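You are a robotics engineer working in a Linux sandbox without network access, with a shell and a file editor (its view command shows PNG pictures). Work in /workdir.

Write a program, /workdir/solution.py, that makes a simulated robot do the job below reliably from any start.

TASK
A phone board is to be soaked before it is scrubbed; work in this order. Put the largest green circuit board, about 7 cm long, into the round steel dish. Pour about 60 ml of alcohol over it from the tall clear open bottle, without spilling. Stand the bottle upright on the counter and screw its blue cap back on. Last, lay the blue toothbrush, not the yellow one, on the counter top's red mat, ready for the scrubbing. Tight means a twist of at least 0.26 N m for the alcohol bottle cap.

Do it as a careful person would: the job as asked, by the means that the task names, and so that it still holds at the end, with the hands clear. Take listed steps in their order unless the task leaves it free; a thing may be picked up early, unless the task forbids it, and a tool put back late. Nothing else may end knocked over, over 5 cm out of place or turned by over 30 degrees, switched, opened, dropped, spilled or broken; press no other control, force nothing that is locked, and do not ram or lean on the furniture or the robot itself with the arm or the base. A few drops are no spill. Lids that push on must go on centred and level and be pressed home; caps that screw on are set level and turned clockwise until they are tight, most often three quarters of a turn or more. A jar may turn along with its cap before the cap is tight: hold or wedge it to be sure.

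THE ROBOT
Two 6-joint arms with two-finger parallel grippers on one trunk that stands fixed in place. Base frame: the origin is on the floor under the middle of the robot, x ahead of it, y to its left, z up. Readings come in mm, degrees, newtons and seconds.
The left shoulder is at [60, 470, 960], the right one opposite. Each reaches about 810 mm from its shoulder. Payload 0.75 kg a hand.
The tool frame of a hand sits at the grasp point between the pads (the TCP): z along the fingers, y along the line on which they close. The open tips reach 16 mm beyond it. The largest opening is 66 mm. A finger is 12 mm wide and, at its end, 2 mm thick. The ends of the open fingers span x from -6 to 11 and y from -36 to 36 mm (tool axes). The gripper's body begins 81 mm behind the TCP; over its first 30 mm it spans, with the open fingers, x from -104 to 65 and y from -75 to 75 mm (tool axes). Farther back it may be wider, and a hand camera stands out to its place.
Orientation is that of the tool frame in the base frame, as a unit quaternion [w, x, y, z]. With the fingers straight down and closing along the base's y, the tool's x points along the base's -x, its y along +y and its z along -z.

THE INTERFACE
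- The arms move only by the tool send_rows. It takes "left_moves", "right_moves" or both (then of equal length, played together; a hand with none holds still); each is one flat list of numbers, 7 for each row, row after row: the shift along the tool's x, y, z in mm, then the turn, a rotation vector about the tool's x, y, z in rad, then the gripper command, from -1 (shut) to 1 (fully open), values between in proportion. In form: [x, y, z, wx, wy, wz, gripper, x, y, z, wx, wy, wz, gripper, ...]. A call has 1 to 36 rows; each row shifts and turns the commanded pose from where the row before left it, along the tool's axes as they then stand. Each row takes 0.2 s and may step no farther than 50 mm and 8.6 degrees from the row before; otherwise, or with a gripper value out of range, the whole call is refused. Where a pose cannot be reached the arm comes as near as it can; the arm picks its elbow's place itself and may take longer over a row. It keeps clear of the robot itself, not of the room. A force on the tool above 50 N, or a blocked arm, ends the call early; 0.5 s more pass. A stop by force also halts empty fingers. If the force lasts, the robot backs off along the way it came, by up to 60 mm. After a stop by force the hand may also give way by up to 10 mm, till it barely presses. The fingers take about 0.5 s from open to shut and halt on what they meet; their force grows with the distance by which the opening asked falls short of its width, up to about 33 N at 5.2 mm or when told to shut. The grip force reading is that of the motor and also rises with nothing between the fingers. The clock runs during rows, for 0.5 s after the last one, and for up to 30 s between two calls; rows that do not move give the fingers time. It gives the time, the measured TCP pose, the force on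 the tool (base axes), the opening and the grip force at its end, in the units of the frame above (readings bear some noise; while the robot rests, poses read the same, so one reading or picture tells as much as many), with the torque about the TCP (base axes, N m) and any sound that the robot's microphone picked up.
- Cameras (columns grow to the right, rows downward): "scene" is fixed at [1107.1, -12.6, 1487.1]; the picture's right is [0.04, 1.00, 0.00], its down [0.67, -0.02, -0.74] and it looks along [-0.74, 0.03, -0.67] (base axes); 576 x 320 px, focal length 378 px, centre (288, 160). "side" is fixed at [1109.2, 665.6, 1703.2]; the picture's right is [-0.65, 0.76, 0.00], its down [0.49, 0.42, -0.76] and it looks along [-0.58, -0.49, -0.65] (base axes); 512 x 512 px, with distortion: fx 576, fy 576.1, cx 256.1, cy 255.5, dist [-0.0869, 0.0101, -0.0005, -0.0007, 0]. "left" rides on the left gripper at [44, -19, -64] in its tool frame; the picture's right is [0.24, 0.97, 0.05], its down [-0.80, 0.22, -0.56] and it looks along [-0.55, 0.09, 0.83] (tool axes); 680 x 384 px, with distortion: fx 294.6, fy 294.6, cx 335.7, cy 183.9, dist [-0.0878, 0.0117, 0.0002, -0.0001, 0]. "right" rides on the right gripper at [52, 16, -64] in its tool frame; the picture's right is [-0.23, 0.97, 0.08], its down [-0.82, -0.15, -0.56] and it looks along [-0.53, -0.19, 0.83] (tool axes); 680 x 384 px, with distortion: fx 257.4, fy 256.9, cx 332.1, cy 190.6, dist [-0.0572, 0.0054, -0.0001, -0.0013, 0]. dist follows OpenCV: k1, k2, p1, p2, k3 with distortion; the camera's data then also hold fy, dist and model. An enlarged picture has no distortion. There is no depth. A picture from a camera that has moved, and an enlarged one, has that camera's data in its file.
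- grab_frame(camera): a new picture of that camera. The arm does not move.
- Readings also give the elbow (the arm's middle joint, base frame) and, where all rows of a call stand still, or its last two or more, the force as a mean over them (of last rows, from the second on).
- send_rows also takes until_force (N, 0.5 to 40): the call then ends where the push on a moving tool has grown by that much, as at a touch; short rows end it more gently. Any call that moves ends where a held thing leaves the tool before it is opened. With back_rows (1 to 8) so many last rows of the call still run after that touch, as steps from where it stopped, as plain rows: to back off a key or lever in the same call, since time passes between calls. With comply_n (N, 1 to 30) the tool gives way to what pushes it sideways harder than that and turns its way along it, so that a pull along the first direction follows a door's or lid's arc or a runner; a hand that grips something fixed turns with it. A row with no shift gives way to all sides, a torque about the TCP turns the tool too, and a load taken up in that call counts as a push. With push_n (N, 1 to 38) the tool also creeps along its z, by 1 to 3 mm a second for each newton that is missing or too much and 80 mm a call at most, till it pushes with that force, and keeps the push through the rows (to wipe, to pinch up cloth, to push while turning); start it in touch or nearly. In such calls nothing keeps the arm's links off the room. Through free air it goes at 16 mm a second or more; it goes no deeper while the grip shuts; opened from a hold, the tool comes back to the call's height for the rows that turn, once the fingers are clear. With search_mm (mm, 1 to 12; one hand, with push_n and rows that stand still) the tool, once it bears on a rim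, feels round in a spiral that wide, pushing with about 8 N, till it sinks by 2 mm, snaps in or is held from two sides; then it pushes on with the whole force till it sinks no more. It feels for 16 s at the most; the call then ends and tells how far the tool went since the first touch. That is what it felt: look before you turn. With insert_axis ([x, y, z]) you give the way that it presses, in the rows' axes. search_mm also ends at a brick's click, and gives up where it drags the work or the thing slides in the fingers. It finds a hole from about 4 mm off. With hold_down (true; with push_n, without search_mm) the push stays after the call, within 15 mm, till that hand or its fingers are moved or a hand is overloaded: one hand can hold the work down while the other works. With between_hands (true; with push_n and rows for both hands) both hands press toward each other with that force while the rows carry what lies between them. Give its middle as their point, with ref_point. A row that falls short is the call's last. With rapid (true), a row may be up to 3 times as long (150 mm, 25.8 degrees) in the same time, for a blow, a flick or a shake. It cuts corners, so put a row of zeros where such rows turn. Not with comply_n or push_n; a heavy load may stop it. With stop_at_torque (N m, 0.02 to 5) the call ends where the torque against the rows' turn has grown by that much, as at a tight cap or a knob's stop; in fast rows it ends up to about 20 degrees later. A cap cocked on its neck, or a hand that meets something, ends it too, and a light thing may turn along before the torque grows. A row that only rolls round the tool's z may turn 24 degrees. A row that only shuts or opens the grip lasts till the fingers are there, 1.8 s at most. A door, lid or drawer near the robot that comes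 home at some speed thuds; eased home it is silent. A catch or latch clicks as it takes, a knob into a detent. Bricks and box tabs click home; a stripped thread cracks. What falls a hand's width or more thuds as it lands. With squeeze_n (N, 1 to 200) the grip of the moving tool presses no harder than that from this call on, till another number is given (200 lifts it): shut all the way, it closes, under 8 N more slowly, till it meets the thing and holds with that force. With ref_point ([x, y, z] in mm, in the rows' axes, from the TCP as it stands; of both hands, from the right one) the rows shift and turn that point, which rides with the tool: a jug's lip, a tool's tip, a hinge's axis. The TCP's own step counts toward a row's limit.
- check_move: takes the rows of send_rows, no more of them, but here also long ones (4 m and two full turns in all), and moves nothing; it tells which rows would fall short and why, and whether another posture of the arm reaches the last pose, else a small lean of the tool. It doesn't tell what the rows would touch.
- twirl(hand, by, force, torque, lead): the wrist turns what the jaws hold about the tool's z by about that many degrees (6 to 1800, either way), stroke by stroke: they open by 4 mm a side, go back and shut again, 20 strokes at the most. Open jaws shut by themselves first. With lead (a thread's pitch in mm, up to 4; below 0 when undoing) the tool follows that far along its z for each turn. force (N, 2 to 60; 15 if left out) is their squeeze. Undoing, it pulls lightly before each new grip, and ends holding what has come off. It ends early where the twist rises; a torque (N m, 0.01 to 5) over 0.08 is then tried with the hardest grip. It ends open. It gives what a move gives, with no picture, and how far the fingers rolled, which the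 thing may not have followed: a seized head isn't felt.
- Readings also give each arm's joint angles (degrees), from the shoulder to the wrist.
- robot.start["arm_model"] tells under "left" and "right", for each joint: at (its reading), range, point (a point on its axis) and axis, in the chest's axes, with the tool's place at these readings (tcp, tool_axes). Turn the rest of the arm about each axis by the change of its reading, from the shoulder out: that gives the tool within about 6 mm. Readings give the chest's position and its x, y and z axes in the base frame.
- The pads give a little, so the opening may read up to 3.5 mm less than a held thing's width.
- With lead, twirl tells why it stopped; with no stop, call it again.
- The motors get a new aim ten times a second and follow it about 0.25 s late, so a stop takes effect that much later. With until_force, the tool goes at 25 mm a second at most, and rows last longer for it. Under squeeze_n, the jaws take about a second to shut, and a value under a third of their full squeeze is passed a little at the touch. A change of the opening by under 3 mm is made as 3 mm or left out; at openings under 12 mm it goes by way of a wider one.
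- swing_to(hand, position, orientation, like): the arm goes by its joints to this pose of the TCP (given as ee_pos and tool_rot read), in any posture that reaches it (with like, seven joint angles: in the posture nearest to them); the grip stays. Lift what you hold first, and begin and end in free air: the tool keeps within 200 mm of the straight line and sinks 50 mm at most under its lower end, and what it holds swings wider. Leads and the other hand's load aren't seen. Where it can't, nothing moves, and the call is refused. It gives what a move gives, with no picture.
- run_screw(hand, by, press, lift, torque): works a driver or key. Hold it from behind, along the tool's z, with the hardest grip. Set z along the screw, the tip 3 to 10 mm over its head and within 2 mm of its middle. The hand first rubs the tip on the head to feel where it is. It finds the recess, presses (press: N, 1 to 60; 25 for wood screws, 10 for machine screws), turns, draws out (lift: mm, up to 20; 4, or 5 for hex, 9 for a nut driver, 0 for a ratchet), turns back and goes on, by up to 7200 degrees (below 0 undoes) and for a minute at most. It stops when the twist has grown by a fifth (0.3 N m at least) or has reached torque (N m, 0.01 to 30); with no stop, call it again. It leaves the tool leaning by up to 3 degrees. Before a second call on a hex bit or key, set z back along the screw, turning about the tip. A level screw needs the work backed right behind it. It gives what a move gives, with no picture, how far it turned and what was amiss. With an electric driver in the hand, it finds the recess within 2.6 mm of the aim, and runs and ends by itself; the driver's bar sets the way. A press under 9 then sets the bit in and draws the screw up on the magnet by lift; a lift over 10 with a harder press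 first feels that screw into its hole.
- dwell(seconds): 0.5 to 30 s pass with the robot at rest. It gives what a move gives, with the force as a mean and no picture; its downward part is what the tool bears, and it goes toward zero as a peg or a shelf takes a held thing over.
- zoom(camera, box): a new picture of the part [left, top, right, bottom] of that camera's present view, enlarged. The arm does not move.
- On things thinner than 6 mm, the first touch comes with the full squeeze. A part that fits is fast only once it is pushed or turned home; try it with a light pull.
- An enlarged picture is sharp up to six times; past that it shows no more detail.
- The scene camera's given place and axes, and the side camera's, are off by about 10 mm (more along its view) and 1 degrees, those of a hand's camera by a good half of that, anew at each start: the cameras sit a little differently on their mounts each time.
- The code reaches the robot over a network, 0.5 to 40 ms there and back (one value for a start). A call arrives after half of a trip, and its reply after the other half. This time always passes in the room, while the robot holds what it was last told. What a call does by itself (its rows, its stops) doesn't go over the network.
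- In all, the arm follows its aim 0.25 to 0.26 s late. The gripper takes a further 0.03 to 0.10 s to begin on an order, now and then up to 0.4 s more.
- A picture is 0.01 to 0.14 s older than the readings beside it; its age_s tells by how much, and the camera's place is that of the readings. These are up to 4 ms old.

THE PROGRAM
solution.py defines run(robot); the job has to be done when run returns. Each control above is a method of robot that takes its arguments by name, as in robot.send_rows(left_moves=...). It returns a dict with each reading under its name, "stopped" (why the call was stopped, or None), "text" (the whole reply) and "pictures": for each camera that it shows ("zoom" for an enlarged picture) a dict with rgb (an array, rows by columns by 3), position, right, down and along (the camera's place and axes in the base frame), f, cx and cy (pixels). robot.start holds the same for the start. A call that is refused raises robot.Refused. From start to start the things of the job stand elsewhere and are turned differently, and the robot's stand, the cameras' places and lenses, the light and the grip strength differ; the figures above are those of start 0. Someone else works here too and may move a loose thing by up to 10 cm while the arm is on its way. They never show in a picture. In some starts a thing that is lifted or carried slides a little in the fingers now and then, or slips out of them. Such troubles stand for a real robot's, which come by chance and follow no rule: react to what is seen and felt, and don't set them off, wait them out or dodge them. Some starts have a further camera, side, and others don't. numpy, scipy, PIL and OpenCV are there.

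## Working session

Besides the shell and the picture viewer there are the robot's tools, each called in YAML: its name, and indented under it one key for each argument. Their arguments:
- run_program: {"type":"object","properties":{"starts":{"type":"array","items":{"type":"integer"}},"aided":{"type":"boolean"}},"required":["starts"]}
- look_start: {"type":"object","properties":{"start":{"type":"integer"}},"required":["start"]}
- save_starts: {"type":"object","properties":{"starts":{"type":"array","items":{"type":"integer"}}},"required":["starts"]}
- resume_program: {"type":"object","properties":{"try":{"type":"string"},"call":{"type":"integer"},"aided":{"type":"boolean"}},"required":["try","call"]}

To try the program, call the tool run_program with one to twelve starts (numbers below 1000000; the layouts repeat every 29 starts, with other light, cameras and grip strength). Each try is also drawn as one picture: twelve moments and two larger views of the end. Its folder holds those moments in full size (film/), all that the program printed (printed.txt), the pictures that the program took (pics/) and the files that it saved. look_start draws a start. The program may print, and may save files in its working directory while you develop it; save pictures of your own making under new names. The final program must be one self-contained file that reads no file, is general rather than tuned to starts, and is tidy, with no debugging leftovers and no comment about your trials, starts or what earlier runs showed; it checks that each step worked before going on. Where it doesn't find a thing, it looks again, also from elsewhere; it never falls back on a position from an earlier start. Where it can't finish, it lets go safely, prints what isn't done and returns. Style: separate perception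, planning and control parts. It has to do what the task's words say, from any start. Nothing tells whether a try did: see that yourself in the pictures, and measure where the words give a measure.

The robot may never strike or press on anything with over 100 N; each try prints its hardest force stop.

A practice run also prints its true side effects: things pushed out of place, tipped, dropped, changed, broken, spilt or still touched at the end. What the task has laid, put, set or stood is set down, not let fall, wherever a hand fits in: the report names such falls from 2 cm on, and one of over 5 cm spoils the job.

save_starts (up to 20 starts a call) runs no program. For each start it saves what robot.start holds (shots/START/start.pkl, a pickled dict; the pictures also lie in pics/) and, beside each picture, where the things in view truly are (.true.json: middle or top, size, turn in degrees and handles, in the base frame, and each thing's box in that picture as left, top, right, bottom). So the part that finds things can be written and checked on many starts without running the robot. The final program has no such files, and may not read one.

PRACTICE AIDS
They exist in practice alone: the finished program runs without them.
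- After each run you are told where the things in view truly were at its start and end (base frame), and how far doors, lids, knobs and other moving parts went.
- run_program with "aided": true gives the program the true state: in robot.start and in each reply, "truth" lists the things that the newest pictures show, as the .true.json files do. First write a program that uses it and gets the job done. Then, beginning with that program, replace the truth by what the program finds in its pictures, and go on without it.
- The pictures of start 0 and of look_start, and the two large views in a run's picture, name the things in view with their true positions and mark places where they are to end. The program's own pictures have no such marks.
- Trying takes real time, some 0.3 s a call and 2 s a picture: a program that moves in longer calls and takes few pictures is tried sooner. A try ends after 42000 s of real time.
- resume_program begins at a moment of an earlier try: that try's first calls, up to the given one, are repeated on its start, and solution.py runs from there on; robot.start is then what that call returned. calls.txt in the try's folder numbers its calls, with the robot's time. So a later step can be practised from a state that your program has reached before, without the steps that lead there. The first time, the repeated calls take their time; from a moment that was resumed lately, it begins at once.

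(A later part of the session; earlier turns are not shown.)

```bash
cd /workdir && cat src/30_detect.py
```

```text
# ======================================================================================
# Perception: finding the things
# ======================================================================================
# A thing's frame has its origin in the middle of its underside, z up and x along its length.

BOARD_HALF_WIDTH, SHIELD_HEIGHT = 21.2, 3.0
# The bright shield frame that stands on the board, as one line.
SHIELD = np.array([(-19.3, -4.5), (-25.3, -3.9), (-24.7, 17.5), (32.3, 15.9), (31.1, -3.9),
                   (5.7, -3.8), (4.8, -15.6), (-20, -15.5), (-19.3, -4.5), (-9.4, -5), (-9, 16.8)])
DISH_RADIUS, DISH_HEIGHT = 49.0, 42.0
CAP_RADIUS, CAP_HEIGHT = 15.0, 16.0
BOTTLE_RADIUS, BOTTLE_HEIGHT, BOTTLE_WALL, NECK_RADIUS = 29.0, 148.0, 0.8, 11.8
BOTTLE_PROFILE = ([0, 96, 100, 105, 110, 120, 125, 128, 148],
                  [28.8, 28.8, 28.2, 26.3, 23, 16, 12.9, 11.9, 11.8])
LOW_STRIPE, TOP_STRIPE, NECK_RING = (28.3, 32.8), (84.3, 88.8), (131.0, 133.2)
BRUSH_PROFILE = ([-92, -85, -68, -55, -30, 0, 60, 80, 92], [2, 6, 6, 3.2, 3.5, 7, 6.5, 4, 1.5])


def band(u, v, *limits):
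    """Mask of the rings between successive pairs of radii."""
    return np.searchsorted(limits, np.hypot(u, v), side="right") % 2 == 1


def slab(u, v, half_length, half_width):
    return (np.abs(u) < half_length) & (np.abs(v) < half_width)


def brush_shape(u, v, margin):
    return slab(u, v, 92 + margin, np.interp(u, *BRUSH_PROFILE) + margin)


def board_shape(u, v, margin):
    """The board is a rectangle with two corners of one long side cut out."""
    return (slab(u + 1.5, v, 25 + margin, BOARD_HALF_WIDTH + margin)
            | slab(u - 1.5, v - 8, 32.5 + margin, 13.3 + margin))


def shield_points(step):
    """Points along the board's shield frame, and its direction at each."""
    shares = [np.arange(step / 2, norm(b - a), step) for a, b in zip(SHIELD, SHIELD[1:])]
    ways = np.repeat(unit(np.diff(SHIELD, axis=0)), [len(s) for s in shares], axis=0)
    starts = np.repeat(SHIELD[:-1], [len(s) for s in shares], axis=0)
    return starts + np.concatenate(shares)[:, None] * ways, ways


def pattern(name, u, v):
    """How a thing looks from above: layers of (height, cue, where it shows, where it doesn't)."""
    if name == "cap":
        return [(CAP_HEIGHT, "blue", band(u, v, 0, 14), band(u, v, 17, 26))]
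    if name == "dish":
        return [(DISH_HEIGHT, "edge", band(u, v, 47.5, 50), band(u, v, 42, 45, 53, 56))]
    if name == "bottle":
        return [(np.mean(TOP_STRIPE), "blue", band(u, v, 27.5, 30.5), band(u, v, 19, 23, 35, 39)),
                (np.mean(NECK_RING), "blue", band(u, v, 12, 15), band(u, v, 0, 8, 19, 22))]
    if name == "board":
        board, around = board_shape(u, v, 0), board_shape(u, v, 12) & ~board_shape(u, v, 2)
        return [(2, "circuit", board, around), (2, "green", board & ~board_shape(u, v, -4), around)]
    if name == "shield":
        aside = cKDTree(shield_points(0.5)[0]).query(np.stack([u, v], -1), distance_upper_bound=4)[0]
        return [(SHIELD_HEIGHT, "dark", (aside > 1.6) & (aside < 3.2) & board_shape(u, v, -1),
                 aside < 0.7)]
    if name == "brush":
        return [(6, "blue", brush_shape(u, v, -0.5) & (u > -62),
                 brush_shape(u, v, 9) & ~brush_shape(u, v, 1.5))]
    return [(2, "red", slab(u, v, 108, 52), slab(u, v, 120, 64) & ~slab(u, v, 110, 54))]


def arcs(eye, radius, z, inward, side=0):
    """Edge points of a level circle, each with a step along it and a step to its inner side.

    A side of 1 keeps the part that faces the eye, and -1 the part that faces away.
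    """
    points, outward = circle(radius, z), circle(1, 0)
    keep = side * ((eye - points) * outward).sum(1) >= 0
    return np.stack([points, np.cross(UP, outward), inward[0] * outward + inward[1] * UP], 1)[keep]


def sides(xs, half_widths, z):
    """Edge points, as from arcs, of the two long sides of a flat thing."""
    return np.array([[[x, side * half, z], [1, 0, 0], [0, -side, 0]]
                     for x, half in zip(xs, half_widths) for side in (1, -1)])


def disc_outline(eye, radius, bottom, top):
    near, far = (bottom, top) if eye[2] > top else (top, bottom)
    return np.vstack([arcs(eye, radius, near, (-1, 0), 1), arcs(eye, radius, far, (-1, 0), -1)])


def outline(name, eye):
    """The edges of a thing as seen from an eye in its frame, and the cue that rises inward."""
    if name == "cap":
        return "blueness", disc_outline(eye, CAP_RADIUS, 0, CAP_HEIGHT - 0.5)
    if name == "dish":
        return "dark", arcs(eye, DISH_RADIUS, DISH_HEIGHT, (0, 0))
    if name == "neck":
        return "blueness", disc_outline(eye, CAP_RADIUS, *NECK_RING)
    if name == "bottle":
        return "blueness", np.vstack([
            arcs(eye, BOTTLE_RADIUS, LOW_STRIPE[0], (0, 1), 1),
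            arcs(eye, BOTTLE_RADIUS, LOW_STRIPE[1], (0, -1), 1),
            arcs(eye, BOTTLE_RADIUS, TOP_STRIPE[0], (0, 1), 1),
            arcs(eye, BOTTLE_RADIUS, TOP_STRIPE[1], (0, -1), int(eye[2] < TOP_STRIPE[1])),
            disc_outline(eye, CAP_RADIUS, *NECK_RING)])
    if name == "board":
        points, ways = (np.insert(part, 2, z, axis=1)
                        for part, z in zip(shield_points(5), (SHIELD_HEIGHT, 0)))
        frame = [np.stack([points + 0.7 * away, ways, away], 1)
                 for away in (np.cross(UP, ways), np.cross(ways, UP))]
        return "dark", np.vstack([*frame, sides(range(-21, 22, 3), [BOARD_HALF_WIDTH] * 15, 1)])
    xs = np.arange(-56, 84, 4)
    return "blueness", sides(xs, np.interp(xs, *BRUSH_PROFILE), 5)


def grid(low, high, step):
    """Level grid of (x, y) over a rectangle."""
    return np.stack(np.meshgrid(*(np.arange(a, b, step) for a, b in zip(low, high)),
                                indexing="ij"), -1)


def overhead(views, cue, cells, z):
    """A cue's mean over the views on a level plane, as if seen from above, and where it is seen."""
    points = np.insert(cells.astype(float), 2, z, axis=-1)
    total, count = np.zeros((2, *cells.shape[:2]), np.float32)
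    for view in views:
        values = view.sample(cue, view.project(points))
        total += np.nan_to_num(values)
        count += np.isfinite(values)
    return total / np.maximum(count, 1), count > 0


def search(name, views, z, low, high, yaws, step=2.0):
    """Where a thing that stands at height z best matches its pattern: (frame, score)."""
    reach = {"shield": 42, "brush": 104, "mat": 136}.get(name, 60)
    cells = grid(np.subtract(low, reach), np.add(high, reach), step)
    offsets = grid([-reach] * 2, [reach + 1] * 2, step)
    maps = [np.dstack(overhead(views, cue, cells, z + height))
            for height, cue, *_ in pattern(name, *offsets.T)]

    def mean_under(mask, seen, unseen):
        total, share = cv2.filter2D(seen.astype(np.float32), -1, mask / mask.sum()).T
        return ((total + 0.3 * unseen * (1 - share)) / (0.3 + 0.7 * share)).T

    best = (None, -np.inf)
    inner = np.s_[int(reach / step):-int(reach / step)]
    for yaw in yaws:
        u, v = np.moveaxis(offsets @ rot("z", yaw)[:2, :2], -1, 0)
        score = np.sum([mean_under(on, seen, 0) - mean_under(off, seen, 1)
                        for seen, (*_, on, off) in zip(maps, pattern(name, u, v))], 0)[inner, inner]
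        top = np.unravel_index(score.argmax(), score.shape)
        if score[top] > best[1]:
            best = pose(rot("z", yaw), [*cells[inner, inner][top], z]), score[top]
    return best


def trace_edges(name, view, frame, reach):
    """Look for a thing's edges within reach (mm) of where its frame puts them.

    Returns the edge points that were found, their pixels, the edges' normals in the picture
    and the number of points that were in sight.
    """
    cue, edges = outline(name, apply(inverse(frame), view.eye))
    pixels, along, inward = (view.project(apply(frame, edges[:, 0] + 0.1 * step))
                             for step in (0, edges[:, 1], edges[:, 2]))
    normals = unit((along - pixels) @ [[0, 1], [-1, 0]])
    sense = np.sign(((inward - pixels) * normals).sum(1, keepdims=True))
    blur = max(1.0, view.focal[0] / 600)
    span = max(reach * view.focal[0] / norm(view.eye - frame[:3, 3]), 2 * blur)
    steps = np.linspace(-span, span, 41)
    ahead, behind = (view.sample(cue, pixels[:, None] + (steps + s)[:, None] * normals[:, None])
                     for s in (blur, -blur))
    rise = np.where(sense == 0, np.abs(ahead - behind), sense * (ahead - behind))
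    in_sight = np.isfinite(rise).all(1)
    peak = (np.nan_to_num(rise) * (1 - 0.4 * (steps / span) ** 2)).argmax(1)
    found = in_sight & (rise[np.arange(len(peak)), peak] > 0.07) & (peak % 40 > 0)
    return (edges[found, 0], (pixels + steps[peak, None] * normals)[found], normals[found],
            in_sight.sum())


def fit_outline(name, views, frame, doubt, reaches=(4, 2.5, 1.5), axes=np.eye(3)):
    """Move a thing's frame until its edges lie on those in the views.

    doubt tells how far the frame may be off along and about the given axes.
    Returns the new frame and the share of the edge points in sight that bear it out.
    """
    middle = apply(frame, [0, 0, 75 if name == "bottle" else 0])
    change, start = np.zeros(6), frame

    def moved(change):
        shift, turn = (change * doubt).reshape(2, 3) @ axes.T
        return pose(from_rotvec(turn), middle + shift) @ shifted(start, -middle)

    def misses(change, traces):
        frame = moved(change)
        return np.concatenate([
            ((view.project(apply(frame, points)) - pixels) * normals).sum(1)
            / (0.4 + view.focal[0] * (0.001 + 0.3 / norm(view.eye - middle)))
            for view, (points, pixels, normals, _) in zip(views, traces)] + [change])

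    for reach in reaches:
        traces = [trace_edges(name, view, moved(change), reach) for view in views]
        fit = least_squares(misses, change, args=(traces,), loss="cauchy", max_nfev=12)
        change = fit.x
    in_sight = max(sum(trace[3] for trace in traces), 24)
    return moved(change), np.sum(np.abs(fit.fun[:-6]) < 2) / in_sight


LEAST_SCORE = {"board": 0.6, "dish": 0.2, "bottle": 0.35, "cap": 0.5, "brush": 0.45, "mat": 0.5}
WORKSPACE = ((230, -560), (720, 540))


def find_shield(views, board):
    """The board's frame and its score by the shield frame alone, from a rough place."""
    x, y, z = board[:3, 3]
    return search("shield", views, z, (x - 16, y - 16), (x + 16, y + 16), range(0, 360, 3), 1.0)


def locate(name, views, counter, near=None, reach=130, height_doubt=0.0):
    """The frame of a thing on the counter, near a place or anywhere; None if it isn't seen."""
    low, high = WORKSPACE if near is None else (near[:2] - reach, near[:2] + reach)
    yaws = {"board": range(0, 360, 6), "brush": range(0, 360, 3), "mat": range(0, 180, 3)}
    frame, score = search(name, views, counter, low, high, yaws.get(name, [0]))
    support = 1.0
    if name not in ("mat", "board"):
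        doubt = [2, 2, height_doubt, 0, 0, 4 * (name == "brush")]
        frame, support = fit_outline(name, views, frame, doubt)
    note("locate", name, len(views), score, support, frame[:3, 3], heading(frame[:3, 0]))
    return frame if score > LEAST_SCORE[name] and support > 0.45 else None


def confirm(name, views, frame):
    """The refined frame of a thing that is still about where it was; otherwise None."""
    score, reaches, found = np.inf, (7, 3.5, 1.5), frame
    if name == "board":
        (found, score), reaches = find_shield(views, frame), (2.5, 1.5)
    doubt = [3, 3, 2 * (name == "bottle"), 0, 0, 4 * (name in ("board", "brush"))]
    found, support = fit_outline(name, views, found, doubt, reaches)
    note("confirm", name, score, support, (found - frame)[:3, 3], apart(found, frame)[1])
    return found if score > 0.2 and support > 0.5 else None


def in_fingers(name, views, frame, tool):
    """The frame of a held thing, which may have slid between the pads; None if unsure."""
    found, support = fit_outline(name, views, frame, [4, 1, 4, 0.7, 5, 0.7], (6, 3, 1.5),
                                 tool[:3, :3])
    note("fingers", name, support, (inverse(tool) @ (found - frame) @ [0, 0, 70 * (name == "bottle"), 1])[:3], to_rotvec(found[:3, :3] @ frame[:3, :3].T) @ tool[:3, :3])
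    return found if support > 0.5 else None


def board_in_dish(view, dish):
    """Whether the dish's smooth floor shows the board's many small parts."""
    cells = grid([-22, -22], [23, 23], 1)
    busy, seen = (layer[norm(cells) < 22]
                  for layer in overhead([view], "edge", cells + dish[:2, 3], dish[2, 3] + 4))
    note("busy", busy.sum() / max(seen.sum(), 500))
    return busy.sum() > 0.5 * max(seen.sum(), 500)


def mat_share(view, brush):
    """How much of the ground in sight round the brush's frame is the mat; NaN if too little shows."""
    cells = grid([-102, -22], [103, 23], 2)
    around = cells[~brush_shape(*np.moveaxis(cells, -1, 0), 9)]
    red = view.sample("red", view.project(apply(brush, np.insert(around, 2, 0, axis=1)))[None])
    note("red", np.nansum(red) / max(np.isfinite(red).sum(), 1), np.isfinite(red).sum())
    return np.nanmean(red) if np.isfinite(red).sum() > 80 else np.nan


def rough_counter_height(points):
    """The counter lies just under the level at which most feature points gather."""
    levels = np.arange(650, 900, 0.5)
    crowd = np.exp(-0.5 * ((points[:, 2:] - levels) / 2.5) ** 2).sum(0)
    return levels[crowd.argmax()] - 4


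class Ground:
    """Map of the counter: where it is bare, and where other things stand on it."""

    STEP = 4.0
    LOW, HIGH = np.array([200, -680]), np.array([820, 680])

    def __init__(self, views, counter, things):
        cells = grid(self.LOW, self.HIGH, self.STEP)
        cover, seen = overhead(views, "cover", cells, counter)
        bare = seen & (cover < 0.4)
        bare |= ~ndimage.binary_opening(~bare, iterations=2, border_value=1)
        labels = ndimage.label(ndimage.binary_opening(bare, iterations=5))[0]
        bare = labels == np.bincount(labels.ravel(), labels.ravel() > 0).argmax()
        others = ~bare & (np.cumsum(bare, 0) > 0)
        for name, frame in things.items():
            u, v = np.moveaxis((cells - frame[:2, 3]) @ frame[:2, :2], -1, 0)
            others &= ~{"mat": slab(u, v, 114, 80), "brush": slab(u, v, 98, 12),
                        "dish": band(u, v, 0, 92), "bottle": band(u, v, 0, 70),
                        "board": band(u, v, 0, 50), "cap": band(u, v, 0, 35)}[name]
        others = ndimage.binary_opening(others, iterations=3)
        top = cv2.fillConvexPoly(np.zeros(bare.shape, np.uint8),
                                 cv2.convexHull(cv2.findNonZero(bare.astype(np.uint8))), 1) > 0
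        u, v = np.moveaxis((cells - things["mat"][:2, 3]) @ things["mat"][:2, :2], -1, 0)
        depth = ndimage.distance_transform_edt
        self.bare_radius = self.STEP * depth(top & ~others & ~slab(u, v, 112, 56))
        self.clutter_distance = self.STEP * (depth(~others) - depth(others))

    def read(self, layer, points):
        cells = (np.atleast_2d(points)[:, :2] - self.LOW) / self.STEP
        return ndimage.map_coordinates(layer, cells.T, order=1, mode="nearest")


@dataclass
class Scene:
    """What is known of the counter and the things of the job."""

    counter: float
    ground: Ground = None
    things: dict = field(default_factory=dict)
```

```bash
cd /workdir && cat src/40_level.py src/50_plan.py
```

```text
def far_wall(view, bottle, angles, heights):
    """The inside of the bottle's far wall, seen through its shoulder and rolled out flat.

    Returns its log colours (heights by angles) and a mask of what is in sight.
    """
    eye = apply(inverse(bottle), view.eye)
    around, z = np.meshgrid(np.radians(heading(-eye) + angles), heights)
    radius = BOTTLE_RADIUS - BOTTLE_WALL / 2
    points = np.stack([radius * np.cos(around), radius * np.sin(around), z], -1)
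    rays = eye - points
    across = -2 * (points * rays)[..., :2].sum(-1) / (rays[..., :2] ** 2).sum(-1)
    over_label = z + across * rays[..., 2] > TOP_STRIPE[1] + 2
    pixels = view.project(apply(bottle, points)).astype(np.float32)
    logs = np.log(cv2.remap(view.rgb, pixels, None, cv2.INTER_CUBIC) + np.float32(10))
    return logs, over_label & np.isfinite(view.sample("dark", pixels))


def line_scores(evidence, angles, step):
    """For each row of a rolled-out wall, the mean evidence along its best slanted circle."""
    rows, columns = np.indices(evidence.shape, np.float32)
    scores = []
    for slant in np.arange(-3, 3.1, 0.25) / step:
        lines = cv2.remap(evidence.astype(np.float32), columns,
                          rows + np.float32(slant * np.sin(np.radians(angles))), cv2.INTER_LINEAR)
        scores.append(np.nansum(lines, 1) / (np.isfinite(lines).sum(1) + 0.2 * len(angles)))
    return np.max(scores, 0)


def volume_seen(view, bottle, least, most, step=0.2):
    """The millilitres in the upright bottle, within limits; None if they don't show clearly.

    The label hides the level from the side. From above, the liquid shows against the far
    wall as a step to a lighter, greener shade, which is measured from the label's top stripe.
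    """
    bottle, support = fit_outline("bottle", [view], bottle, [3, 3, 3, 2, 2, 0], (7, 4, 2, 1.5))
    angles, heights = np.arange(-50, 50, 0.5), np.arange(16, 92, step)
    logs, in_sight = far_wall(view, bottle, angles, heights)

    def drop(picture, mm, columns):
        return -ndimage.gaussian_filter(picture, (mm / step, columns), (1, 0)) / step

    light = ndimage.gaussian_filter(logs.mean(2), 1)
    stripe = line_scores(ramp(drop(light, 0.5, 1), 0, 1), angles, step)
    stripe = heights[np.argmax(stripe * (np.abs(heights - TOP_STRIPE[0] - 1) < 3))]
    volumes = (heights + TOP_STRIPE[0] - stripe - 2) * np.pi * (BOTTLE_RADIUS - 1) ** 2 / 1000
    unlettered = cv2.morphologyEx(light, cv2.MORPH_CLOSE,
                                  cv2.getStructuringElement(cv2.MORPH_ELLIPSE, (15, 15)))
    evidence = (np.clip(drop(unlettered, 0.4, 2) / 0.12, -1, 1)
                + np.clip(drop(logs @ [-1, 1.4, -0.4], 1, 4) / 0.025, -1, 1))
    scores = line_scores(np.where(in_sight, evidence, np.nan), angles, step)
    scores *= (least < volumes) & (volumes < most) & (heights < stripe - 3)
    volume = volumes[scores.argmax()]
    margin = scores.max() - scores[np.abs(volumes - volume) > 6].max()
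    note("wall", support, stripe, volume, scores.max(), margin, lambda: (logs, in_sight, drop(unlettered, 0.4, 2), drop(logs @ [-1, 1.4, -0.4], 1, 4), scores))
    return volume if support > 0.5 and margin > 0.25 else None


# ======================================================================================
# Planning
# ======================================================================================

WIDEST_GAP = 66.0
FINGERTIP = np.array([3.0, 0.0, 16.0])
PLATFORM_FRONT, PLATFORM_TOP = 208.0, 880.0
CLUTTER_HEIGHT = 112.0
SAFE_TILT = 66.0
ROW_SECONDS, PAUSE_ROWS = 0.2, 4
# The flow over the lip in ml/s for each squared millilitre of excess, and the usual lag in ml.
WEIR_FLOW, LIP_LAG = 0.009, 5.0

# Openings (to take, to let go) and the height from which each thing is put down.
GAPS = {"board": (38, 38), "cap": (48, 42), "brush": (28, 22), "bottle": (66, 66)}
HOVER = {"board": 66, "cap": 26, "brush": 36}
# Upright cylinders (x, radius, height) that enclose each thing.
HULLS = {"board": [(-14, 29, 4), (14, 29, 4)], "dish": [(0, 50, 43)], "cap": [(0, 15.5, 16)],
         "bottle": [(0, 29.5, 106), (0, 25, 114), (0, 20, 122), (0, 15.5, 151)],
         "brush": [(x, 9, 14) for x in range(-84, 85, 14)], "mat": []}
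# Points on the skin of the things that are carried.
SKINS = {"board": wire(box((-31, 31), (-21, 21), (0, 4)), 22),
         "brush": wire(box((-92, 92), (-5, 5), (2, 12)), 22),
         "cap": np.vstack([circle(CAP_RADIUS, z, 10) for z in (0, CAP_HEIGHT)]),
         "bottle": np.vstack([circle(np.interp(z, *BOTTLE_PROFILE), z, 12)
                              for z in (0, 25, 50, 75, 96, 103, 110, 117, 124, 148)])}
# Hand poses (x, y, z, azimuth, dip, roll) of the left arm, mirrored for the right, which
# cover the counter and turn every joint enough for the calibration.
SURVEY = [(410, 400, 1160, 30, 50, -160), (590, 370, 1040, 0, 40, 140),
          (380, 80, 1160, 20, 40, 180), (360, 280, 1040, 20, 40, 160),
          (340, 280, 1160, -40, 50, 60), (470, 400, 1040, -20, 40, 0),
          (300, 60, 1160, 0, 70, 60), (520, 290, 1040, -50, 80, -100),
          (310, -20, 1080, -10, 40, 0), (420, 390, 1160, -80, 50, 180),
          (440, 380, 1160, -50, 40, 180), (360, 380, 1160, -20, 50, -140)]
REST = (340, 400, 1090, -55, 90, 0)


def mirrored(hand, x, y, z, azimuth, dip, roll):
    side = 1 if hand == "left" else -1
    return pose(pointing(side * azimuth, dip, side * roll), [x, side * y, z])


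def rest_posture(arm):
    return arm.model.postures(mirrored(arm.hand, *REST))[0]


def fine_steps(model, a, b, mm, degrees):
    """Postures after a up to b, so close that the tool steps at most mm and degrees."""
    count = int(np.abs(b - a).max() / (2 * degrees)) + 1
    while True:
        steps = np.linspace(a, b, count + 1)
        tools = [model.tool(q) for q in steps]
        worst = np.max([np.divide(apart(*pair), (mm, degrees)) for pair in zip(tools, tools[1:])])
        if worst <= 1:
            return list(steps[1:])
        count = int(count * worst) + 1


def trace(model, q, tools):
    """Postures that lead from q in straight lines through the tool poses, or None."""
    path = []
    for before, after in zip([model.tool(q), *tools], tools):
        for tool in between(before, after, 15, 5):
            nearest = model.solve(tool, q)
            if nearest is None or np.abs(nearest - q).max() > 16:
                return None
            path.append(q := nearest)
    return path


def top_grasp(x, z, yaw, lean=0.0, roll=0.0):
    """Tool pose in a thing's frame, from above, with the fingertips at x and height z."""
    turn = rot("x", roll) @ pointing(yaw, 90 - lean)
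    return pose(turn, [x, 0, z + 6 * abs(np.sin(np.radians(lean)))]) @ pose(None, -FINGERTIP)


def side_grasp(azimuth, dip, height):
    """Tool pose in the bottle's frame."""
    return pose(pointing(azimuth, dip), height * UP) @ pose(None, [0, 0, 4])


def backed_off(tool):
    """The pose from which a side grasp is approached."""
    return shifted(tool, 12 * UP - 70 * unit(tool[:3, 2] * [1, 1, 0]))


def pouring(dish, azimuth, tilt):
    """The bottle's frame when tipped toward an azimuth, with its lip low over the dish."""
    back = np.interp(tilt, [0, 30, SAFE_TILT], [82, 42, 14])
    frame = pose(rot("y", tilt), [-back, 0, 0]) @ pose(None, [-NECK_RADIUS, 0, -BOTTLE_HEIGHT])
    heights = np.arange(BOTTLE_HEIGHT)
    x, _, z = apply(frame, np.c_[np.interp(heights, *BOTTLE_PROFILE), 0 * heights, heights]).T
    floor = np.interp(-x - DISH_RADIUS, [4, 9, 11], [DISH_HEIGHT + 7, DISH_HEIGHT, 14])
    return pose(rot("z", azimuth), dish[:3, 3] + np.max(floor - z) * UP) @ frame


def volume_kept(tilt):
    """The millilitres that stay in the bottle when it is held at a tilt for long."""
    z = np.arange(1.5, BOTTLE_HEIGHT)
    radii = np.interp(z, *BOTTLE_PROFILE) - BOTTLE_WALL
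    edge = np.clip((radii[-1] - (BOTTLE_HEIGHT - z) / np.tan(np.radians(tilt))) / radii, -1, 1)
    return np.sum(radii ** 2 * (np.arccos(edge) - edge * np.sqrt(1 - edge ** 2))) / 1000


def tilt_keeping(volume):
    return brentq(lambda tilt: volume_kept(tilt) - np.clip(volume, 5, 250), 60, 110)


def volume_after(volume, tilts, lag):
    """What is left after one row at each tilt; lag is the excess that clings to the lip."""
    for tilt in tilts:
        volume -= ROW_SECONDS * WEIR_FLOW * max(volume - volume_kept(tilt) - lag, 0) ** 2
    return volume


def dose_tilts(volume, rest, lag):
    """Tilts, one a row, that pour a volume down to a rest: the slow way in and the way out."""
    brim = tilt_keeping(volume)

    def profile(top):
        return ([*np.arange(brim - 3, brim), *np.linspace(brim, top, int((top - brim) / 0.36) + 2)],
                [*[top] * 14, *(top - np.cumsum([1, 2, 3, 3, 3, 3]))])

    def excess(top):
        way_in, way_out = profile(top)
        return volume_after(volume, [*way_in, *[top] * PAUSE_ROWS, *way_out], lag) - rest

    return profile(min(brim + np.arange(0.5, 13, 0.05), key=lambda top: abs(excess(top))))


def height_in_dish(grasp, gap):
    """How low the board goes in the dish before fingers opened to a gap meet the rim."""
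    points = apply(grasp, np.vstack([wire(part, 1.5) for part in finger_parts(gap)]))
    outside = norm(points[:, :2]) > DISH_RADIUS - 1
    return max(DISH_HEIGHT - points[outside, 2].min(), 2)


@lru_cache
def hand_points(model, gap):
    body = body_parts(gap, model.mount[:3, 3])
    return np.unique(np.vstack([wire(part, 18) for part in finger_parts(gap)]
                               + [wire(part, 28) for part in body]), axis=0)


def arm_points(model, q, gap):
    """Points on the hand and along the forearm, and the radius that goes with each."""
    elbow, wrist, tool = model.links(q)
    hand = apply(tool, hand_points(model, round(gap)))
    return np.vstack([hand, np.linspace(wrist, elbow, 9)]), np.r_[np.zeros(len(hand)), [42] * 9]


@dataclass
class Choice:
    """A planned way to take or put a thing: the posture to start from and the pose to reach."""

    cost: float
    q: np.ndarray
    tool: np.ndarray


class Planner:
    """Chooses grasps and collision-free paths. It only reads the arms' state."""

    def __init__(self, scene):
        self.scene = scene

    def checker(self, arm, gap=None, held=None, skip=(), others=()):
        """A function that tells a posture's distance from known things and from clutter.

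        held is the carried thing's (name, frame in the tool); others are postures that the
        other arm is going to take.
        """
        scene = self.scene
        gap = arm.gap if gap is None else gap
        skip = {*skip, *(held or ())[:1]}
        hulls = np.array([[*apply(frame, [x, 0, height]), radius]
                          for name, frame in scene.things.items() if name not in skip
                          for x, radius, height in HULLS[name]] + [[0, 0, 0, 0]])
        other_points, other_radii = map(np.concatenate, zip(*(
            arm_points(arm.other.model, q, WIDEST_GAP) for q in others or [arm.other.q])))
        trees = [(cKDTree(other_points[other_radii == r]), r) for r in np.unique(other_radii)]

        def room(q):
            points, radii = arm_points(arm.model, q, gap)
            if held:
                points = np.vstack([points, apply(arm.model.tool(q) @ held[1], SKINS[held[0]])])
                radii = np.r_[radii, np.zeros(len(points) - len(radii))]
            x, y, z = points.T
            aside = np.hypot(x[:, None] - hulls[:, 0], y[:, None] - hulls[:, 1]) - hulls[:, 3]
            known = [np.maximum(aside, z[:, None] - hulls[:, 2]).min(1), z - scene.counter + 12,
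                     np.maximum(x - PLATFORM_FRONT, z - PLATFORM_TOP)]
            known += [tree.query(points, distance_upper_bound=140)[0] - r for tree, r in trees]
            clutter = np.maximum(scene.ground.read(scene.ground.clutter_distance, points),
                                 z - scene.counter - CLUTTER_HEIGHT)
            return np.array([np.min(known - radii), np.min(clutter - radii)])

        return room

    @staticmethod
    def risk(arm, room, path):
        """The cost of passing close to things or to joint limits; infinite for a collision."""
        if path is None:
            return np.inf
        known, clutter = np.min([room(q) for q in path[::-2]], axis=0)
        slack = min(min(arm.model.slack(q), abs(q[4]) - 5) for q in path)
        if known < 2:
            return np.inf
        return 4 * max(12 - known, 0) + 2 * max(4 - clutter, 0) + 2 * max(9 - slack, 0)

    def approach(self, arm, room, options, back, wrists=(1,)):
        """The best of several (cost, tool pose), reached in a straight line from back(pose).

        wrists holds the signs that the wrist's pitch may have.
        """
        best = Choice(np.inf, None, None)
        for cost, tool in sorted(options, key=lambda option: option[0]):
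            if cost >= best.cost:
                break
            for q in arm.model.postures(back(tool)):
                if arm.model.slack(q) > 2 and np.sign(q[4]) in wrists:
                    path = trace(arm.model, q, [tool])
                    total = cost + self.risk(arm, room, path and [q, *path])
                    best = min(best, Choice(total, q, tool), key=lambda choice: choice.cost)
        return best

    def route(self, arm, goal):
        """Postures from the arm's present one to a goal, over whatever stands between."""
        room = self.checker(arm, held=arm.held)
        ends = [arm.goal, goal]
        need = np.min([[28, 12], room(ends[0]) - 3, room(ends[1]) - 3], axis=0)
        best = (-np.inf, None)
        for via, lift in itertools.product(([], [rest_posture(arm)]), (0, 50, 110, 180, 260)):
            path = [self.raised(arm, ends[0], lift), *via, self.raised(arm, goal, lift), goal]
            spare = min(np.min(room(q) - need) for a, b in zip([ends[0], *path], path)
                        for q in fine_steps(arm.model, a, b, 25, 12))
            if spare >= 0:
                return path
            best = max(best, (spare, path), key=lambda pair: pair[0])
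        if best[0] < -6:
            raise Trouble(f"the {arm.hand} arm has no free way")
        return best[1]

    def raised(self, arm, q, height):
        """A posture like q with the tool at least so high over the counter."""
        tool = arm.model.tool(q)
        lift = max(self.scene.counter + height - tool[2, 3], 0) * UP
        inward = unit((arm.model.shoulder - tool[:3, 3]) * [1, 1, 0])
        found = (arm.model.solve(shifted(tool, lift + pull * inward), q) for pull in (0, 20, 50, 90))
        return next((p for p in found if p is not None), q) if lift.any() else q

    def vantage(self, arm, target, dip, distance, avoid=(), others=(), beside=None):
        """A posture from which the arm's camera sees a target, but not along given azimuths.

        beside is a second point that is to show in the picture, to one side of the target.
        """
        room = self.checker(arm, held=arm.held, others=others)
        blockers, radii = arm_points(arm.other.model, arm.other.q, arm.other.gap)
        if "bottle" in self.scene.things:
            bottle = apply(self.scene.things["bottle"], np.outer(range(0, 150, 25), UP))
            if norm(bottle - target).min() > 30:
                blockers, radii = np.vstack([blockers, bottle]), np.r_[radii, [29] * len(bottle)]
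        options = []
        for azimuth, drop in itertools.product(range(-180, 180, 15), (0, -6, 12)):
            sight = pointing(azimuth, dip - drop)[:, 2]
            nearer = (target - blockers) @ sight > 40
            free = (norm(np.cross(blockers - target, sight)) - radii)[nearer].min(initial=99)
            cost = 8 * abs(drop) + 8 * max(55 - free, 0)
            cost += sum(8 * max(60 - abs(wrap(azimuth - other)), 0) for other in avoid)
            for roll in range(0, 360, 30):
                camera = pose(pointing(azimuth, dip - drop, roll) @ rot("x", -18),
                              target - distance * sight)
                _, y, z = apply(inverse(camera), target if beside is None else beside)
                total = cost + 2000 * max(abs(y / z + 0.3) - 0.12, 0)
                for q in arm.model.postures(camera @ inverse(arm.model.mount))[:1]:
                    if arm.model.slack(q) > 5 and q[4] > 15:
                        options.append((total + np.abs(q - arm.q) @ [1, 1, 1, 0.5, 0.5, 0.3], q))
        for _, q in sorted(options, key=lambda option: option[0]):
            if np.all(room(q) > [32, 15]):
                return q
        raise Trouble(f"the {arm.hand} camera finds no place to look from")

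    def place(self, arm, name, grasp):
        """Where to put down the board or the brush, which is held with a given grasp."""
        room = self.checker(arm, GAPS[name][1], (name, inverse(grasp)),
                            ["dish"] if name == "board" else [])
        if name == "board":
            middle = self.scene.things["dish"][:3, 3] + height_in_dish(grasp, GAPS[name][1]) * UP
            options = [(0, pose(rot("z", yaw), middle) @ grasp) for yaw in range(0, 360, 10)]
            options = [(0.02 * apart(tool, arm.tool)[1], tool) for _, tool in options]
        else:
            mat = self.scene.things["mat"]
            front = -np.sign(mat[0, 1])
            options = [(abs(roll) + abs(skew) + abs(shift - 6), mat
                        @ pose(rot("z", yaw + skew) @ rot("x", roll), [0, front * shift, 7])
                        @ shifted(grasp, -5 * UP))
                       for yaw in (0, 180) for roll in range(-49, 50, 7)
                       for shift, skew in ((6, 0), (6, 10), (6, -10), (18, 0), (18, 6), (18, -6), (28, 0))]
        return self.approach(arm, room, options, lambda tool: shifted(tool, HOVER[name] * UP))

    def pick(self, arm, name, others=()):
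        """How to take the board, the cap or the brush from the counter.

        The board's own edge is too thin to pinch, so it is taken by its raised shield frame.
        The cap is taken with its axis on that of the wrist.
        """
        if name == "board":
            grasps = [(2 * abs(lean), top_grasp(0.15 * lean * way - 5, 1, 90 - 90 * way, lean))
                      for way in (1, -1) for lean in range(-25, 26, 5)]
        elif name == "brush":
            grasps = [(0.2 * x + 0.5 * abs(lean) + 1.5 * abs(roll),
                       top_grasp(x, 0.22 * abs(roll), yaw, lean, roll))
                      for x in (10, 40) for yaw in (0, 180) for lean in range(-30, 31, 15)
                      for roll in (-16, -8, 0, 8, 16)]
        else:
            grasps = [(0, pose(pointing(yaw, 90), (FINGERTIP[2] + 3) * UP))
                      for yaw in range(0, 360, 15)]
        room = self.checker(arm, GAPS[name][0], skip=[name], others=others)
        best = Choice(np.inf, None, None)
        for cost, grasp in sorted(grasps, key=lambda option: option[0]):
            tool = self.scene.things[name] @ grasp
            cost += 0.03 * apart(tool, arm.tool)[1]
            if cost < best.cost:
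                choice = self.approach(arm, room, [(cost, tool)], lambda t: shifted(t, 55 * UP))
                if choice.cost < best.cost and name != "cap":
                    choice.cost += self.place(arm, name, grasp).cost
                best = min(best, choice, key=lambda choice: choice.cost)
        return best

    def bottle_grasps(self, arm, bottle, cost, dip, height):
        """Side grasps of the bottle standing at a frame, as (cost, tool pose)."""
        outward = heading(bottle[:3, 3] - arm.model.shoulder)
        return [(cost + 0.2 * abs(abs(swing) - 30),
                 pose(None, bottle[:3, 3]) @ side_grasp(outward + swing, dip, height))
                for swing in range(-72, 73, 6)]

    def side_approach(self, arm, options, wrists=(1, -1), others=()):
        room = self.checker(arm, WIDEST_GAP, skip=["bottle"], others=others)
        return self.approach(arm, room, options, backed_off, wrists)

    def steady(self, arm):
        """How to hold the standing bottle so that the other hand can take and turn the cap."""
        cost, others = 0, []
        if "cap" in self.scene.things:
            cap = self.pick(arm.other, "cap", [rest_posture(arm)])
            if cap.q is None:
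                return cap
            cost, others = cap.cost, [cap.q, arm.other.model.solve(cap.tool, cap.q)]
        grasps = self.bottle_grasps(arm, self.scene.things["bottle"], cost, 10, 72)
        return self.side_approach(arm, grasps, others=others)

    def take_bottle(self, arm):
        """How to take the bottle so that it can be poured into the dish."""
        bottle = self.scene.things["bottle"]
        choices = [self.side_approach(arm, self.bottle_grasps(arm, bottle, *style), [wrist])
                   for style in ((0, 22, 64), (6, 10, 75), (12, 25, 78), (24, 10, 88))
                   for wrist in (1, -1)]
        for choice in sorted(choices, key=lambda choice: choice.cost):
            if choice.cost < np.inf and self.pour(
                    arm, arm.model.solve(choice.tool, choice.q), inverse(bottle) @ choice.tool):
                return choice
        return Choice(np.inf, None, None)

    def carry(self, arm, q, grasp, bottle):
        """Postures that carry the upright bottle to a frame, as low as is free; or None."""
        room = self.checker(arm, held=("bottle", inverse(grasp)))
        ends = [arm.model.tool(q) @ inverse(grasp), bottle]
        for height in (14, 32, 60, 125):
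            over = [shifted(end, (self.scene.counter + height - end[2, 3]) * UP) for end in ends]
            path = trace(arm.model, q, [frame @ grasp for frame in (*over, bottle)])
            if path:
                need = np.min([[14, 8], room(path[0]) - 2, room(path[-1]) - 2], axis=0)
                if all(np.all(room(step) >= need) for step in path):
                    return path
        return None

    def pour(self, arm, q, grasp):
        """The best way to pour from posture q, as a function from tilt to bottle frame."""
        dish = self.scene.things["dish"]
        room = self.checker(arm, held=("bottle", inverse(grasp)), skip=["dish", "board"])
        ways = []
        for azimuth, spin in itertools.product(range(-180, 180, 15), (-60, -40, 40, 60)):
            def frames(tilt, azimuth=azimuth, spin=spin):
                return pouring(dish, azimuth, tilt) @ pose(rot("z", spin - heading(grasp[:3, 2])))

            swing = abs(wrap(azimuth + spin - heading(arm.model.tool(q)[:3, 2])))
            first = arm.model.solve(frames(0) @ grasp, q) if swing < 100 else None
            if first is not None:
                tools = [frames(tilt) @ grasp for tilt in range(0, 105, 8)]
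                risk = self.risk(arm, room, trace(arm.model, first, tools))
                ways.append((risk + 0.1 * swing + 0.3 * (60 - abs(spin)), frames, tools))
        for cost, frames, tools in sorted(ways, key=lambda way: way[0]):
            path = self.carry(arm, q, grasp, frames(0)) if cost < np.inf else None
            if path and trace(arm.model, path[-1], tools):
                return frames
        return None

    def stand(self, arm, grasp, capper):
        """A path that stands the bottle on bare counter where both hands can work on it."""
        ground, things = self.scene.ground, self.scene.things
        now = arm.tool @ inverse(grasp)
        spots = grid((280, -240), (560, 200), 14).reshape(-1, 2)

        def gap_to(*points):
            return np.min([norm(spots - point[:2]) for point in points], axis=0)

        brush, mat = (gap_to(*apply(things[name], box((-70, 0, 70), [0], [0])))
                      for name in ("brush", "mat"))
        cap, dish = gap_to(things["cap"][:3, 3]), gap_to(things["dish"][:3, 3])
        bare = ground.read(ground.bare_radius, spots)
        excess = np.maximum([gap_to(now[:3, 3]), gap_to(capper.model.shoulder) - 480, 115 - cap,
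                             115 - dish, 110 - brush, 170 - mat, 55 - bare], 0)
        costs = [0.03, 0.4, 0.6, 0.5, 0.5, 0.3, 1.0] @ excess
        free = np.flatnonzero((bare > 38) & (cap > 75) & (dish > 88) & (brush > 60))
        best = (np.inf, None)
        for index in free[np.argsort(costs[free])]:
            if costs[index] + 8 >= best[0]:
                break
            bottle = pose(None, [*spots[index], self.scene.counter])
            if capper.model.solve(bottle @ top_grasp(0, BOTTLE_HEIGHT + 22, 0), capper.q) is None:
                continue
            later = Planner(replace(self.scene, things={**things, "bottle": bottle}))
            cost = costs[index] + later.steady(capper.other).cost
            for swing in (0, 25, -25, 50, -50) if cost < best[0] else ():
                frame = bottle @ pose(rot("z", heading(now[:3, 0]) + swing))
                total = self.side_approach(arm, [(cost + 0.1 * abs(swing), frame @ grasp)],
                                           [np.sign(arm.q[4])]).cost
                if total < best[0] and (path := self.carry(arm, arm.goal, grasp, frame)):
                    best = (total, path)
        note("stand", best[0])
        return best[1]
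```

```bash
cd /workdir && cat src/60_control.py
```

```text
# ======================================================================================
# Control
# ======================================================================================

class Arm:
    """Moves one arm along joint paths, making up for the sag and the play in its joints.

    A joint comes to rest short of its aim by a lead that depends on its load and on the way
    it last moved. The lead's three terms are learnt from the moves in free air; what they
    leave over at the present posture is kept as a trim.
    """

    LEAD = np.array([[0, 0.15, 0], [-0.19, 0.3, 0.13], [-0.1, 0.13, 0.08],
                     [-0.35, 0.14, 0.15], [-0.3, 0.18, 0.2], [0, 0.2, 0]])
    LEAD_DOUBT = np.array([[0.03, 0.1, 0.03]] * 3 + [[0.3, 0.1, 0.2]] * 3)

    def __init__(self, robot, hand):
        self.robot, self.hand = robot, hand
        self.nominal = ArmModel(robot.start, hand)
        self.model = self.nominal
        self.grip, self.held, self.least_gap = 1.0, None, 0.0
        self.other = None
        self.lead = self.LEAD.copy()
        self.doubt = np.array([np.diag(row ** 2) for row in self.LEAD_DOUBT])
        self.read(robot.start)
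        self.forget_aim()

    def read(self, reply):
        """Take in a reply; the rounded joint angles are sharpened by the position reading."""
        q = np.array(reply[self.hand + "_joint angles"])[ArmModel.MOVING]
        place = self.nominal.tool(q)[:3, 3]
        lever = np.transpose([(self.nominal.tool(q + step)[:3, 3] - place) / 0.1
                              for step in 0.1 * np.eye(6)])
        miss = reply[self.hand + "_ee_pos"] - place
        self.q = q + lever.T @ np.linalg.solve(lever @ lever.T + 10 * np.eye(3), miss)
        self.gap = reply[self.hand + "_finger_gap"]
        self.reply = reply

    @property
    def tool(self):
        return self.model.tool(self.q)

    def forget_aim(self):
        """After a stop the robot holds each arm where it is, so its aim can only be guessed."""
        self.goal, self.way, self.trim = self.q.copy(), np.zeros(6), np.zeros(6)
        self.aim, self.aim_known = self._aim_for(self.q), False

    def _terms(self, q, way):
        load = 1.7 if self.held and self.held[0] == "bottle" else 0.0
        torques = self.nominal.torques(q, load)
        return np.c_[torques, way, way * np.abs(torques)]

    def _aim_for(self, q):
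        return q + (self.lead * self._terms(q, self.way)).sum(1) + self.trim

    def _learn(self, moved):
        for joint in np.flatnonzero(moved):
            terms = self._terms(self.q, self.way)[joint]
            surprise = (self.aim - self.q)[joint] - self.lead[joint] @ terms
            if abs(surprise) < 0.7:
                spread = self.doubt[joint] @ terms
                gain = spread / (terms @ spread + 0.02)
                self.lead[joint] += gain * surprise
                self.doubt[joint] -= np.outer(gain, spread)

    def swing(self, q):
        """Go to a posture by the joints; this also makes the robot's command known exactly."""
        self.goal, self.way, self.trim = q, np.zeros(6), np.zeros(6)
        self.aim, self.aim_known = self._aim_for(q), True
        tool = self.nominal.tool(self.aim)
        self.read(self.robot.swing_to(
            hand=self.hand, position=tool[:3, 3].tolist(), like=np.insert(q, 2, 0).tolist(),
            orientation=Rotation.from_matrix(tool[:3, :3]).as_quat()[[3, 0, 1, 2]].tolist()))

    def regain_aim(self):
        if not self.aim_known:
            self.swing(self.q)

    def send(self, aims, **options):
        """Command these joint aims, one a row."""
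        for first in range(0, len(aims), 36):
            rows = []
            for aim in aims[first:first + 36]:
                step = inverse(self.nominal.tool(self.aim)) @ self.nominal.tool(aim)
                rows += [*step[:3, 3], *np.radians(to_rotvec(step[:3, :3])), self.grip]
                self.aim = np.array(aim)
            moves = {self.hand + "_moves": [float(value) for value in rows]}
            self.read(self.robot.send_rows(**moves, **options))
            note("sent", self.hand, self.aim, self.q, self.goal, self.way)
            if self.reply["stopped"]:
                self.forget_aim()
                self.other.forget_aim()
                raise Trouble(f"the {self.hand} arm stopped: {self.reply['stopped']}")
            if self.held and self.gap < self.least_gap:
                raise Trouble(f"the {self.held[0]} slipped from the {self.hand} hand")

    def play(self, goals):
        """Pass one goal posture a row."""
        aims = []
        for goal in goals:
            change = goal - self.goal
            self.way = np.clip(self.way + np.clip(change / 0.08, -1, 1), -1, 1)
            self.trim = self.trim * np.exp(-np.abs(change[:5]).max() / 20)
            self.goal = goal
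            aims += fine_steps(self.nominal, (aims or [self.aim])[-1], self._aim_for(goal), 49, 8.4)
        self.send(aims + aims[-1:])

    def follow(self, path, mm=36, degrees=7, free=True):
        """Go through the postures of a path, at about mm and degrees a row at the most."""
        steps = [self.goal]
        for q in path:
            steps += fine_steps(self.nominal, steps[-1], q, mm, degrees)
        tools = [self.nominal.tool(q) for q in steps]
        rows = np.maximum([np.divide(apart(*pair), (mm, degrees)).max()
                           for pair in zip(tools, tools[1:])],
                          np.abs(np.diff(steps, axis=0)).max(1) / 12)
        clock = np.r_[0, np.cumsum(rows + 1e-6)]
        pace = np.r_[0.5, np.ones(int(clock[-1])), 0.5]
        ticks = np.cumsum(pace) * clock[-1] / pace.sum()
        goals = np.transpose([np.interp(ticks, clock, joint) for joint in np.transpose(steps)])
        self.play([*goals, goals[-1]])
        if free and self.aim_known:
            self._learn((np.abs(self.way) == 1) & (np.abs(goals[-1] - goals[-2]) > 0.1))

    def path(self, tools):
        """Postures that lead in straight lines through these tool poses."""
        path = trace(self.model, self.goal, tools)
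        if path is None:
            raise Trouble(f"the {self.hand} arm doesn't reach")
        return path

    def line(self, *tools, mm=14, degrees=4, free=True):
        """Move the tool in straight lines through these poses."""
        self.follow(self.path(tools), mm, degrees, free)

    def touch_down(self, tool, beyond=8):
        """Lower the tool to a pose and on, until it or its load rests on something.

        Returns how high above that pose it came to rest.
        """
        height = np.inf
        for depth in range(0, beyond + 1, 2):
            self.line(shifted(tool, -depth * UP), mm=5, free=False)
            before, height = height, self.tool[2, 3] - tool[2, 3]
            note("touch", depth, (self.tool - tool)[:3, 3], self.reply[self.hand + "_ft_force"][2])
            if height + depth > 2.2 and before - height < 0.6:
                break
        self.relax()
        return height

    def creep(self, tool, mm=1.5):
        """Come to a nearby pose in free air, to within mm sideways.

        Each joint comes from one side, in ever shorter stages, and its aim is trimmed by
        what it missed in the stage before. After a miss it steps back and comes again.
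        """
        if np.any(np.greater(apart(self.tool, tool), (90, 25))):
            raise Trouble(f"the {self.hand} hand is far from where it should be")
        goal = self.path([tool])[-1]
        way, span = np.sign(goal - self.q), np.abs(goal - self.goal)
        backs, log = [np.maximum(0.6 * span, 0.5), np.maximum(0.2 * span, 0.2), 0], []
        for _ in range(6):
            for back in backs:
                stage = goal - way * back
                self.play([stage + left * (self.goal - stage) for left in (0.6, 0.3, 0.1, 0)])
                self.trim += 0.6 * np.clip(stage - self.q, -1, 1) * (self.way == way)
            log.append(round(norm((self.tool - tool)[:3, 3] * [1, 1, 0.5]), 1))
            if norm((self.tool - tool)[:3, 3] * [1, 1, 0.5]) < mm:
                break
            backs = [np.array([0.4, 0.8, 0.6, 0.6, 0.6, 0.6]), 0]
        note("creep", log, (self.tool - tool)[:3, 3], apart(self.tool, tool)[1])

    def relax(self):
        """Stay where the arm stands, pressing on nothing."""
        self.goal, self.way = self.q.copy(), np.zeros(6)
        self.play([self.goal])

    def roll(self, degrees, rows, **options):
        """Turn the tool about its z, leaving the rest of the arm to the robot's own feel.

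        Returns the twist on the tool in N m.
        """
        row = [0.0] * 5 + [float(np.radians(degrees) / rows), self.grip]
        moves = {self.hand + "_moves": row * rows + [0.0] * 6 + [self.grip]}
        self.read(self.robot.send_rows(**moves, **options))
        self.forget_aim()
        if self.reply["stopped"]:
            self.other.read(self.reply)
            self.other.forget_aim()
        note("roll", degrees, self.q[5], self.tool, self.gap, self.reply[self.hand + "_wrist_torque"][2], self.reply["stopped"])
        return -self.tool[:3, 2] @ self.reply[self.hand + "_wrist_torque"]

    def open_to(self, gap):
        self.grip, self.held = 2 * gap / WIDEST_GAP - 1, None
        self.send([self.aim] * 3)

    def take_hold(self, name, frame, gaps, squeeze):
        """Shut the fingers on a thing, which they move to their middle; check their gap."""
        self.grip = -1.0
        self.send([self.aim] * 5, squeeze_n=squeeze)
        note("hold", name, self.gap, (inverse(self.tool) @ frame)[:3, 3])
        if not gaps[0] < self.gap < gaps[1]:
            raise Trouble(f"the {self.hand} hand missed the {name}")
        inside = inverse(self.tool) @ frame
        if name != "brush":
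            inside[1, 3] = 0
        self.held, self.least_gap = (name, inside), 0.5 * self.gap - 2

    @property
    def load(self):
        """The frame of the held thing."""
        return self.tool @ self.held[1]

    @property
    def grasp(self):
        """The tool's pose in the frame of the held thing."""
        return inverse(self.held[1])

    @property
    def tilt(self):
        """How far the held thing leans from upright."""
        return np.degrees(np.arccos(self.load[2, 2]))

    def blockers(self, q, gap):
        """The parts of this hand, as point sets that may hide things from a camera."""
        return [apply(self.model.tool(q), wire(part, 6))
                for part in finger_parts(gap) + body_parts(gap, self.model.mount[:3, 3])]

    def _view(self, picture, hiders):
        postures = self.nominal.postures(picture_pose(picture) @ inverse(self.nominal.mount))
        q = min(postures, key=lambda p: np.abs(p - self.q).sum(), default=self.q)
        view = View(picture, self.model.camera(q), self.hand, q, self.gap)
        view.blockers = hiders
        note("view", view)
        return view

    def look(self, at_load=False):
        """A picture; what the hand holds is masked out unless that is what it looks at."""
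        hiders = self.blockers(self.q, self.gap)[:4]
        if at_load:
            hiders = hiders[int(self.model.mount[1, 3] < 0)::2]
        else:
            hiders += self.other.blockers(self.other.q, self.other.gap)
            hiders += [apply(self.load, SKINS[self.held[0]])] if self.held else []
        return self._view(self.robot.grab_frame(camera=self.hand)["pictures"][self.hand], hiders)

    def zoom(self, points):
        """An enlarged picture that holds these points."""
        whole = View(self.robot.start["pictures"][self.hand], self.model.camera(self.q))
        pixels = whole.project(points)
        low = np.clip(pixels.min(0), 0, whole.size - 20)
        high = np.clip(pixels.max(0), low + 20, whole.size)
        reply = self.robot.zoom(camera=self.hand, box=[int(value) for value in (*low, *high)])
        return self._view(reply["pictures"]["zoom"], self.blockers(self.q, self.gap)[:4])
```

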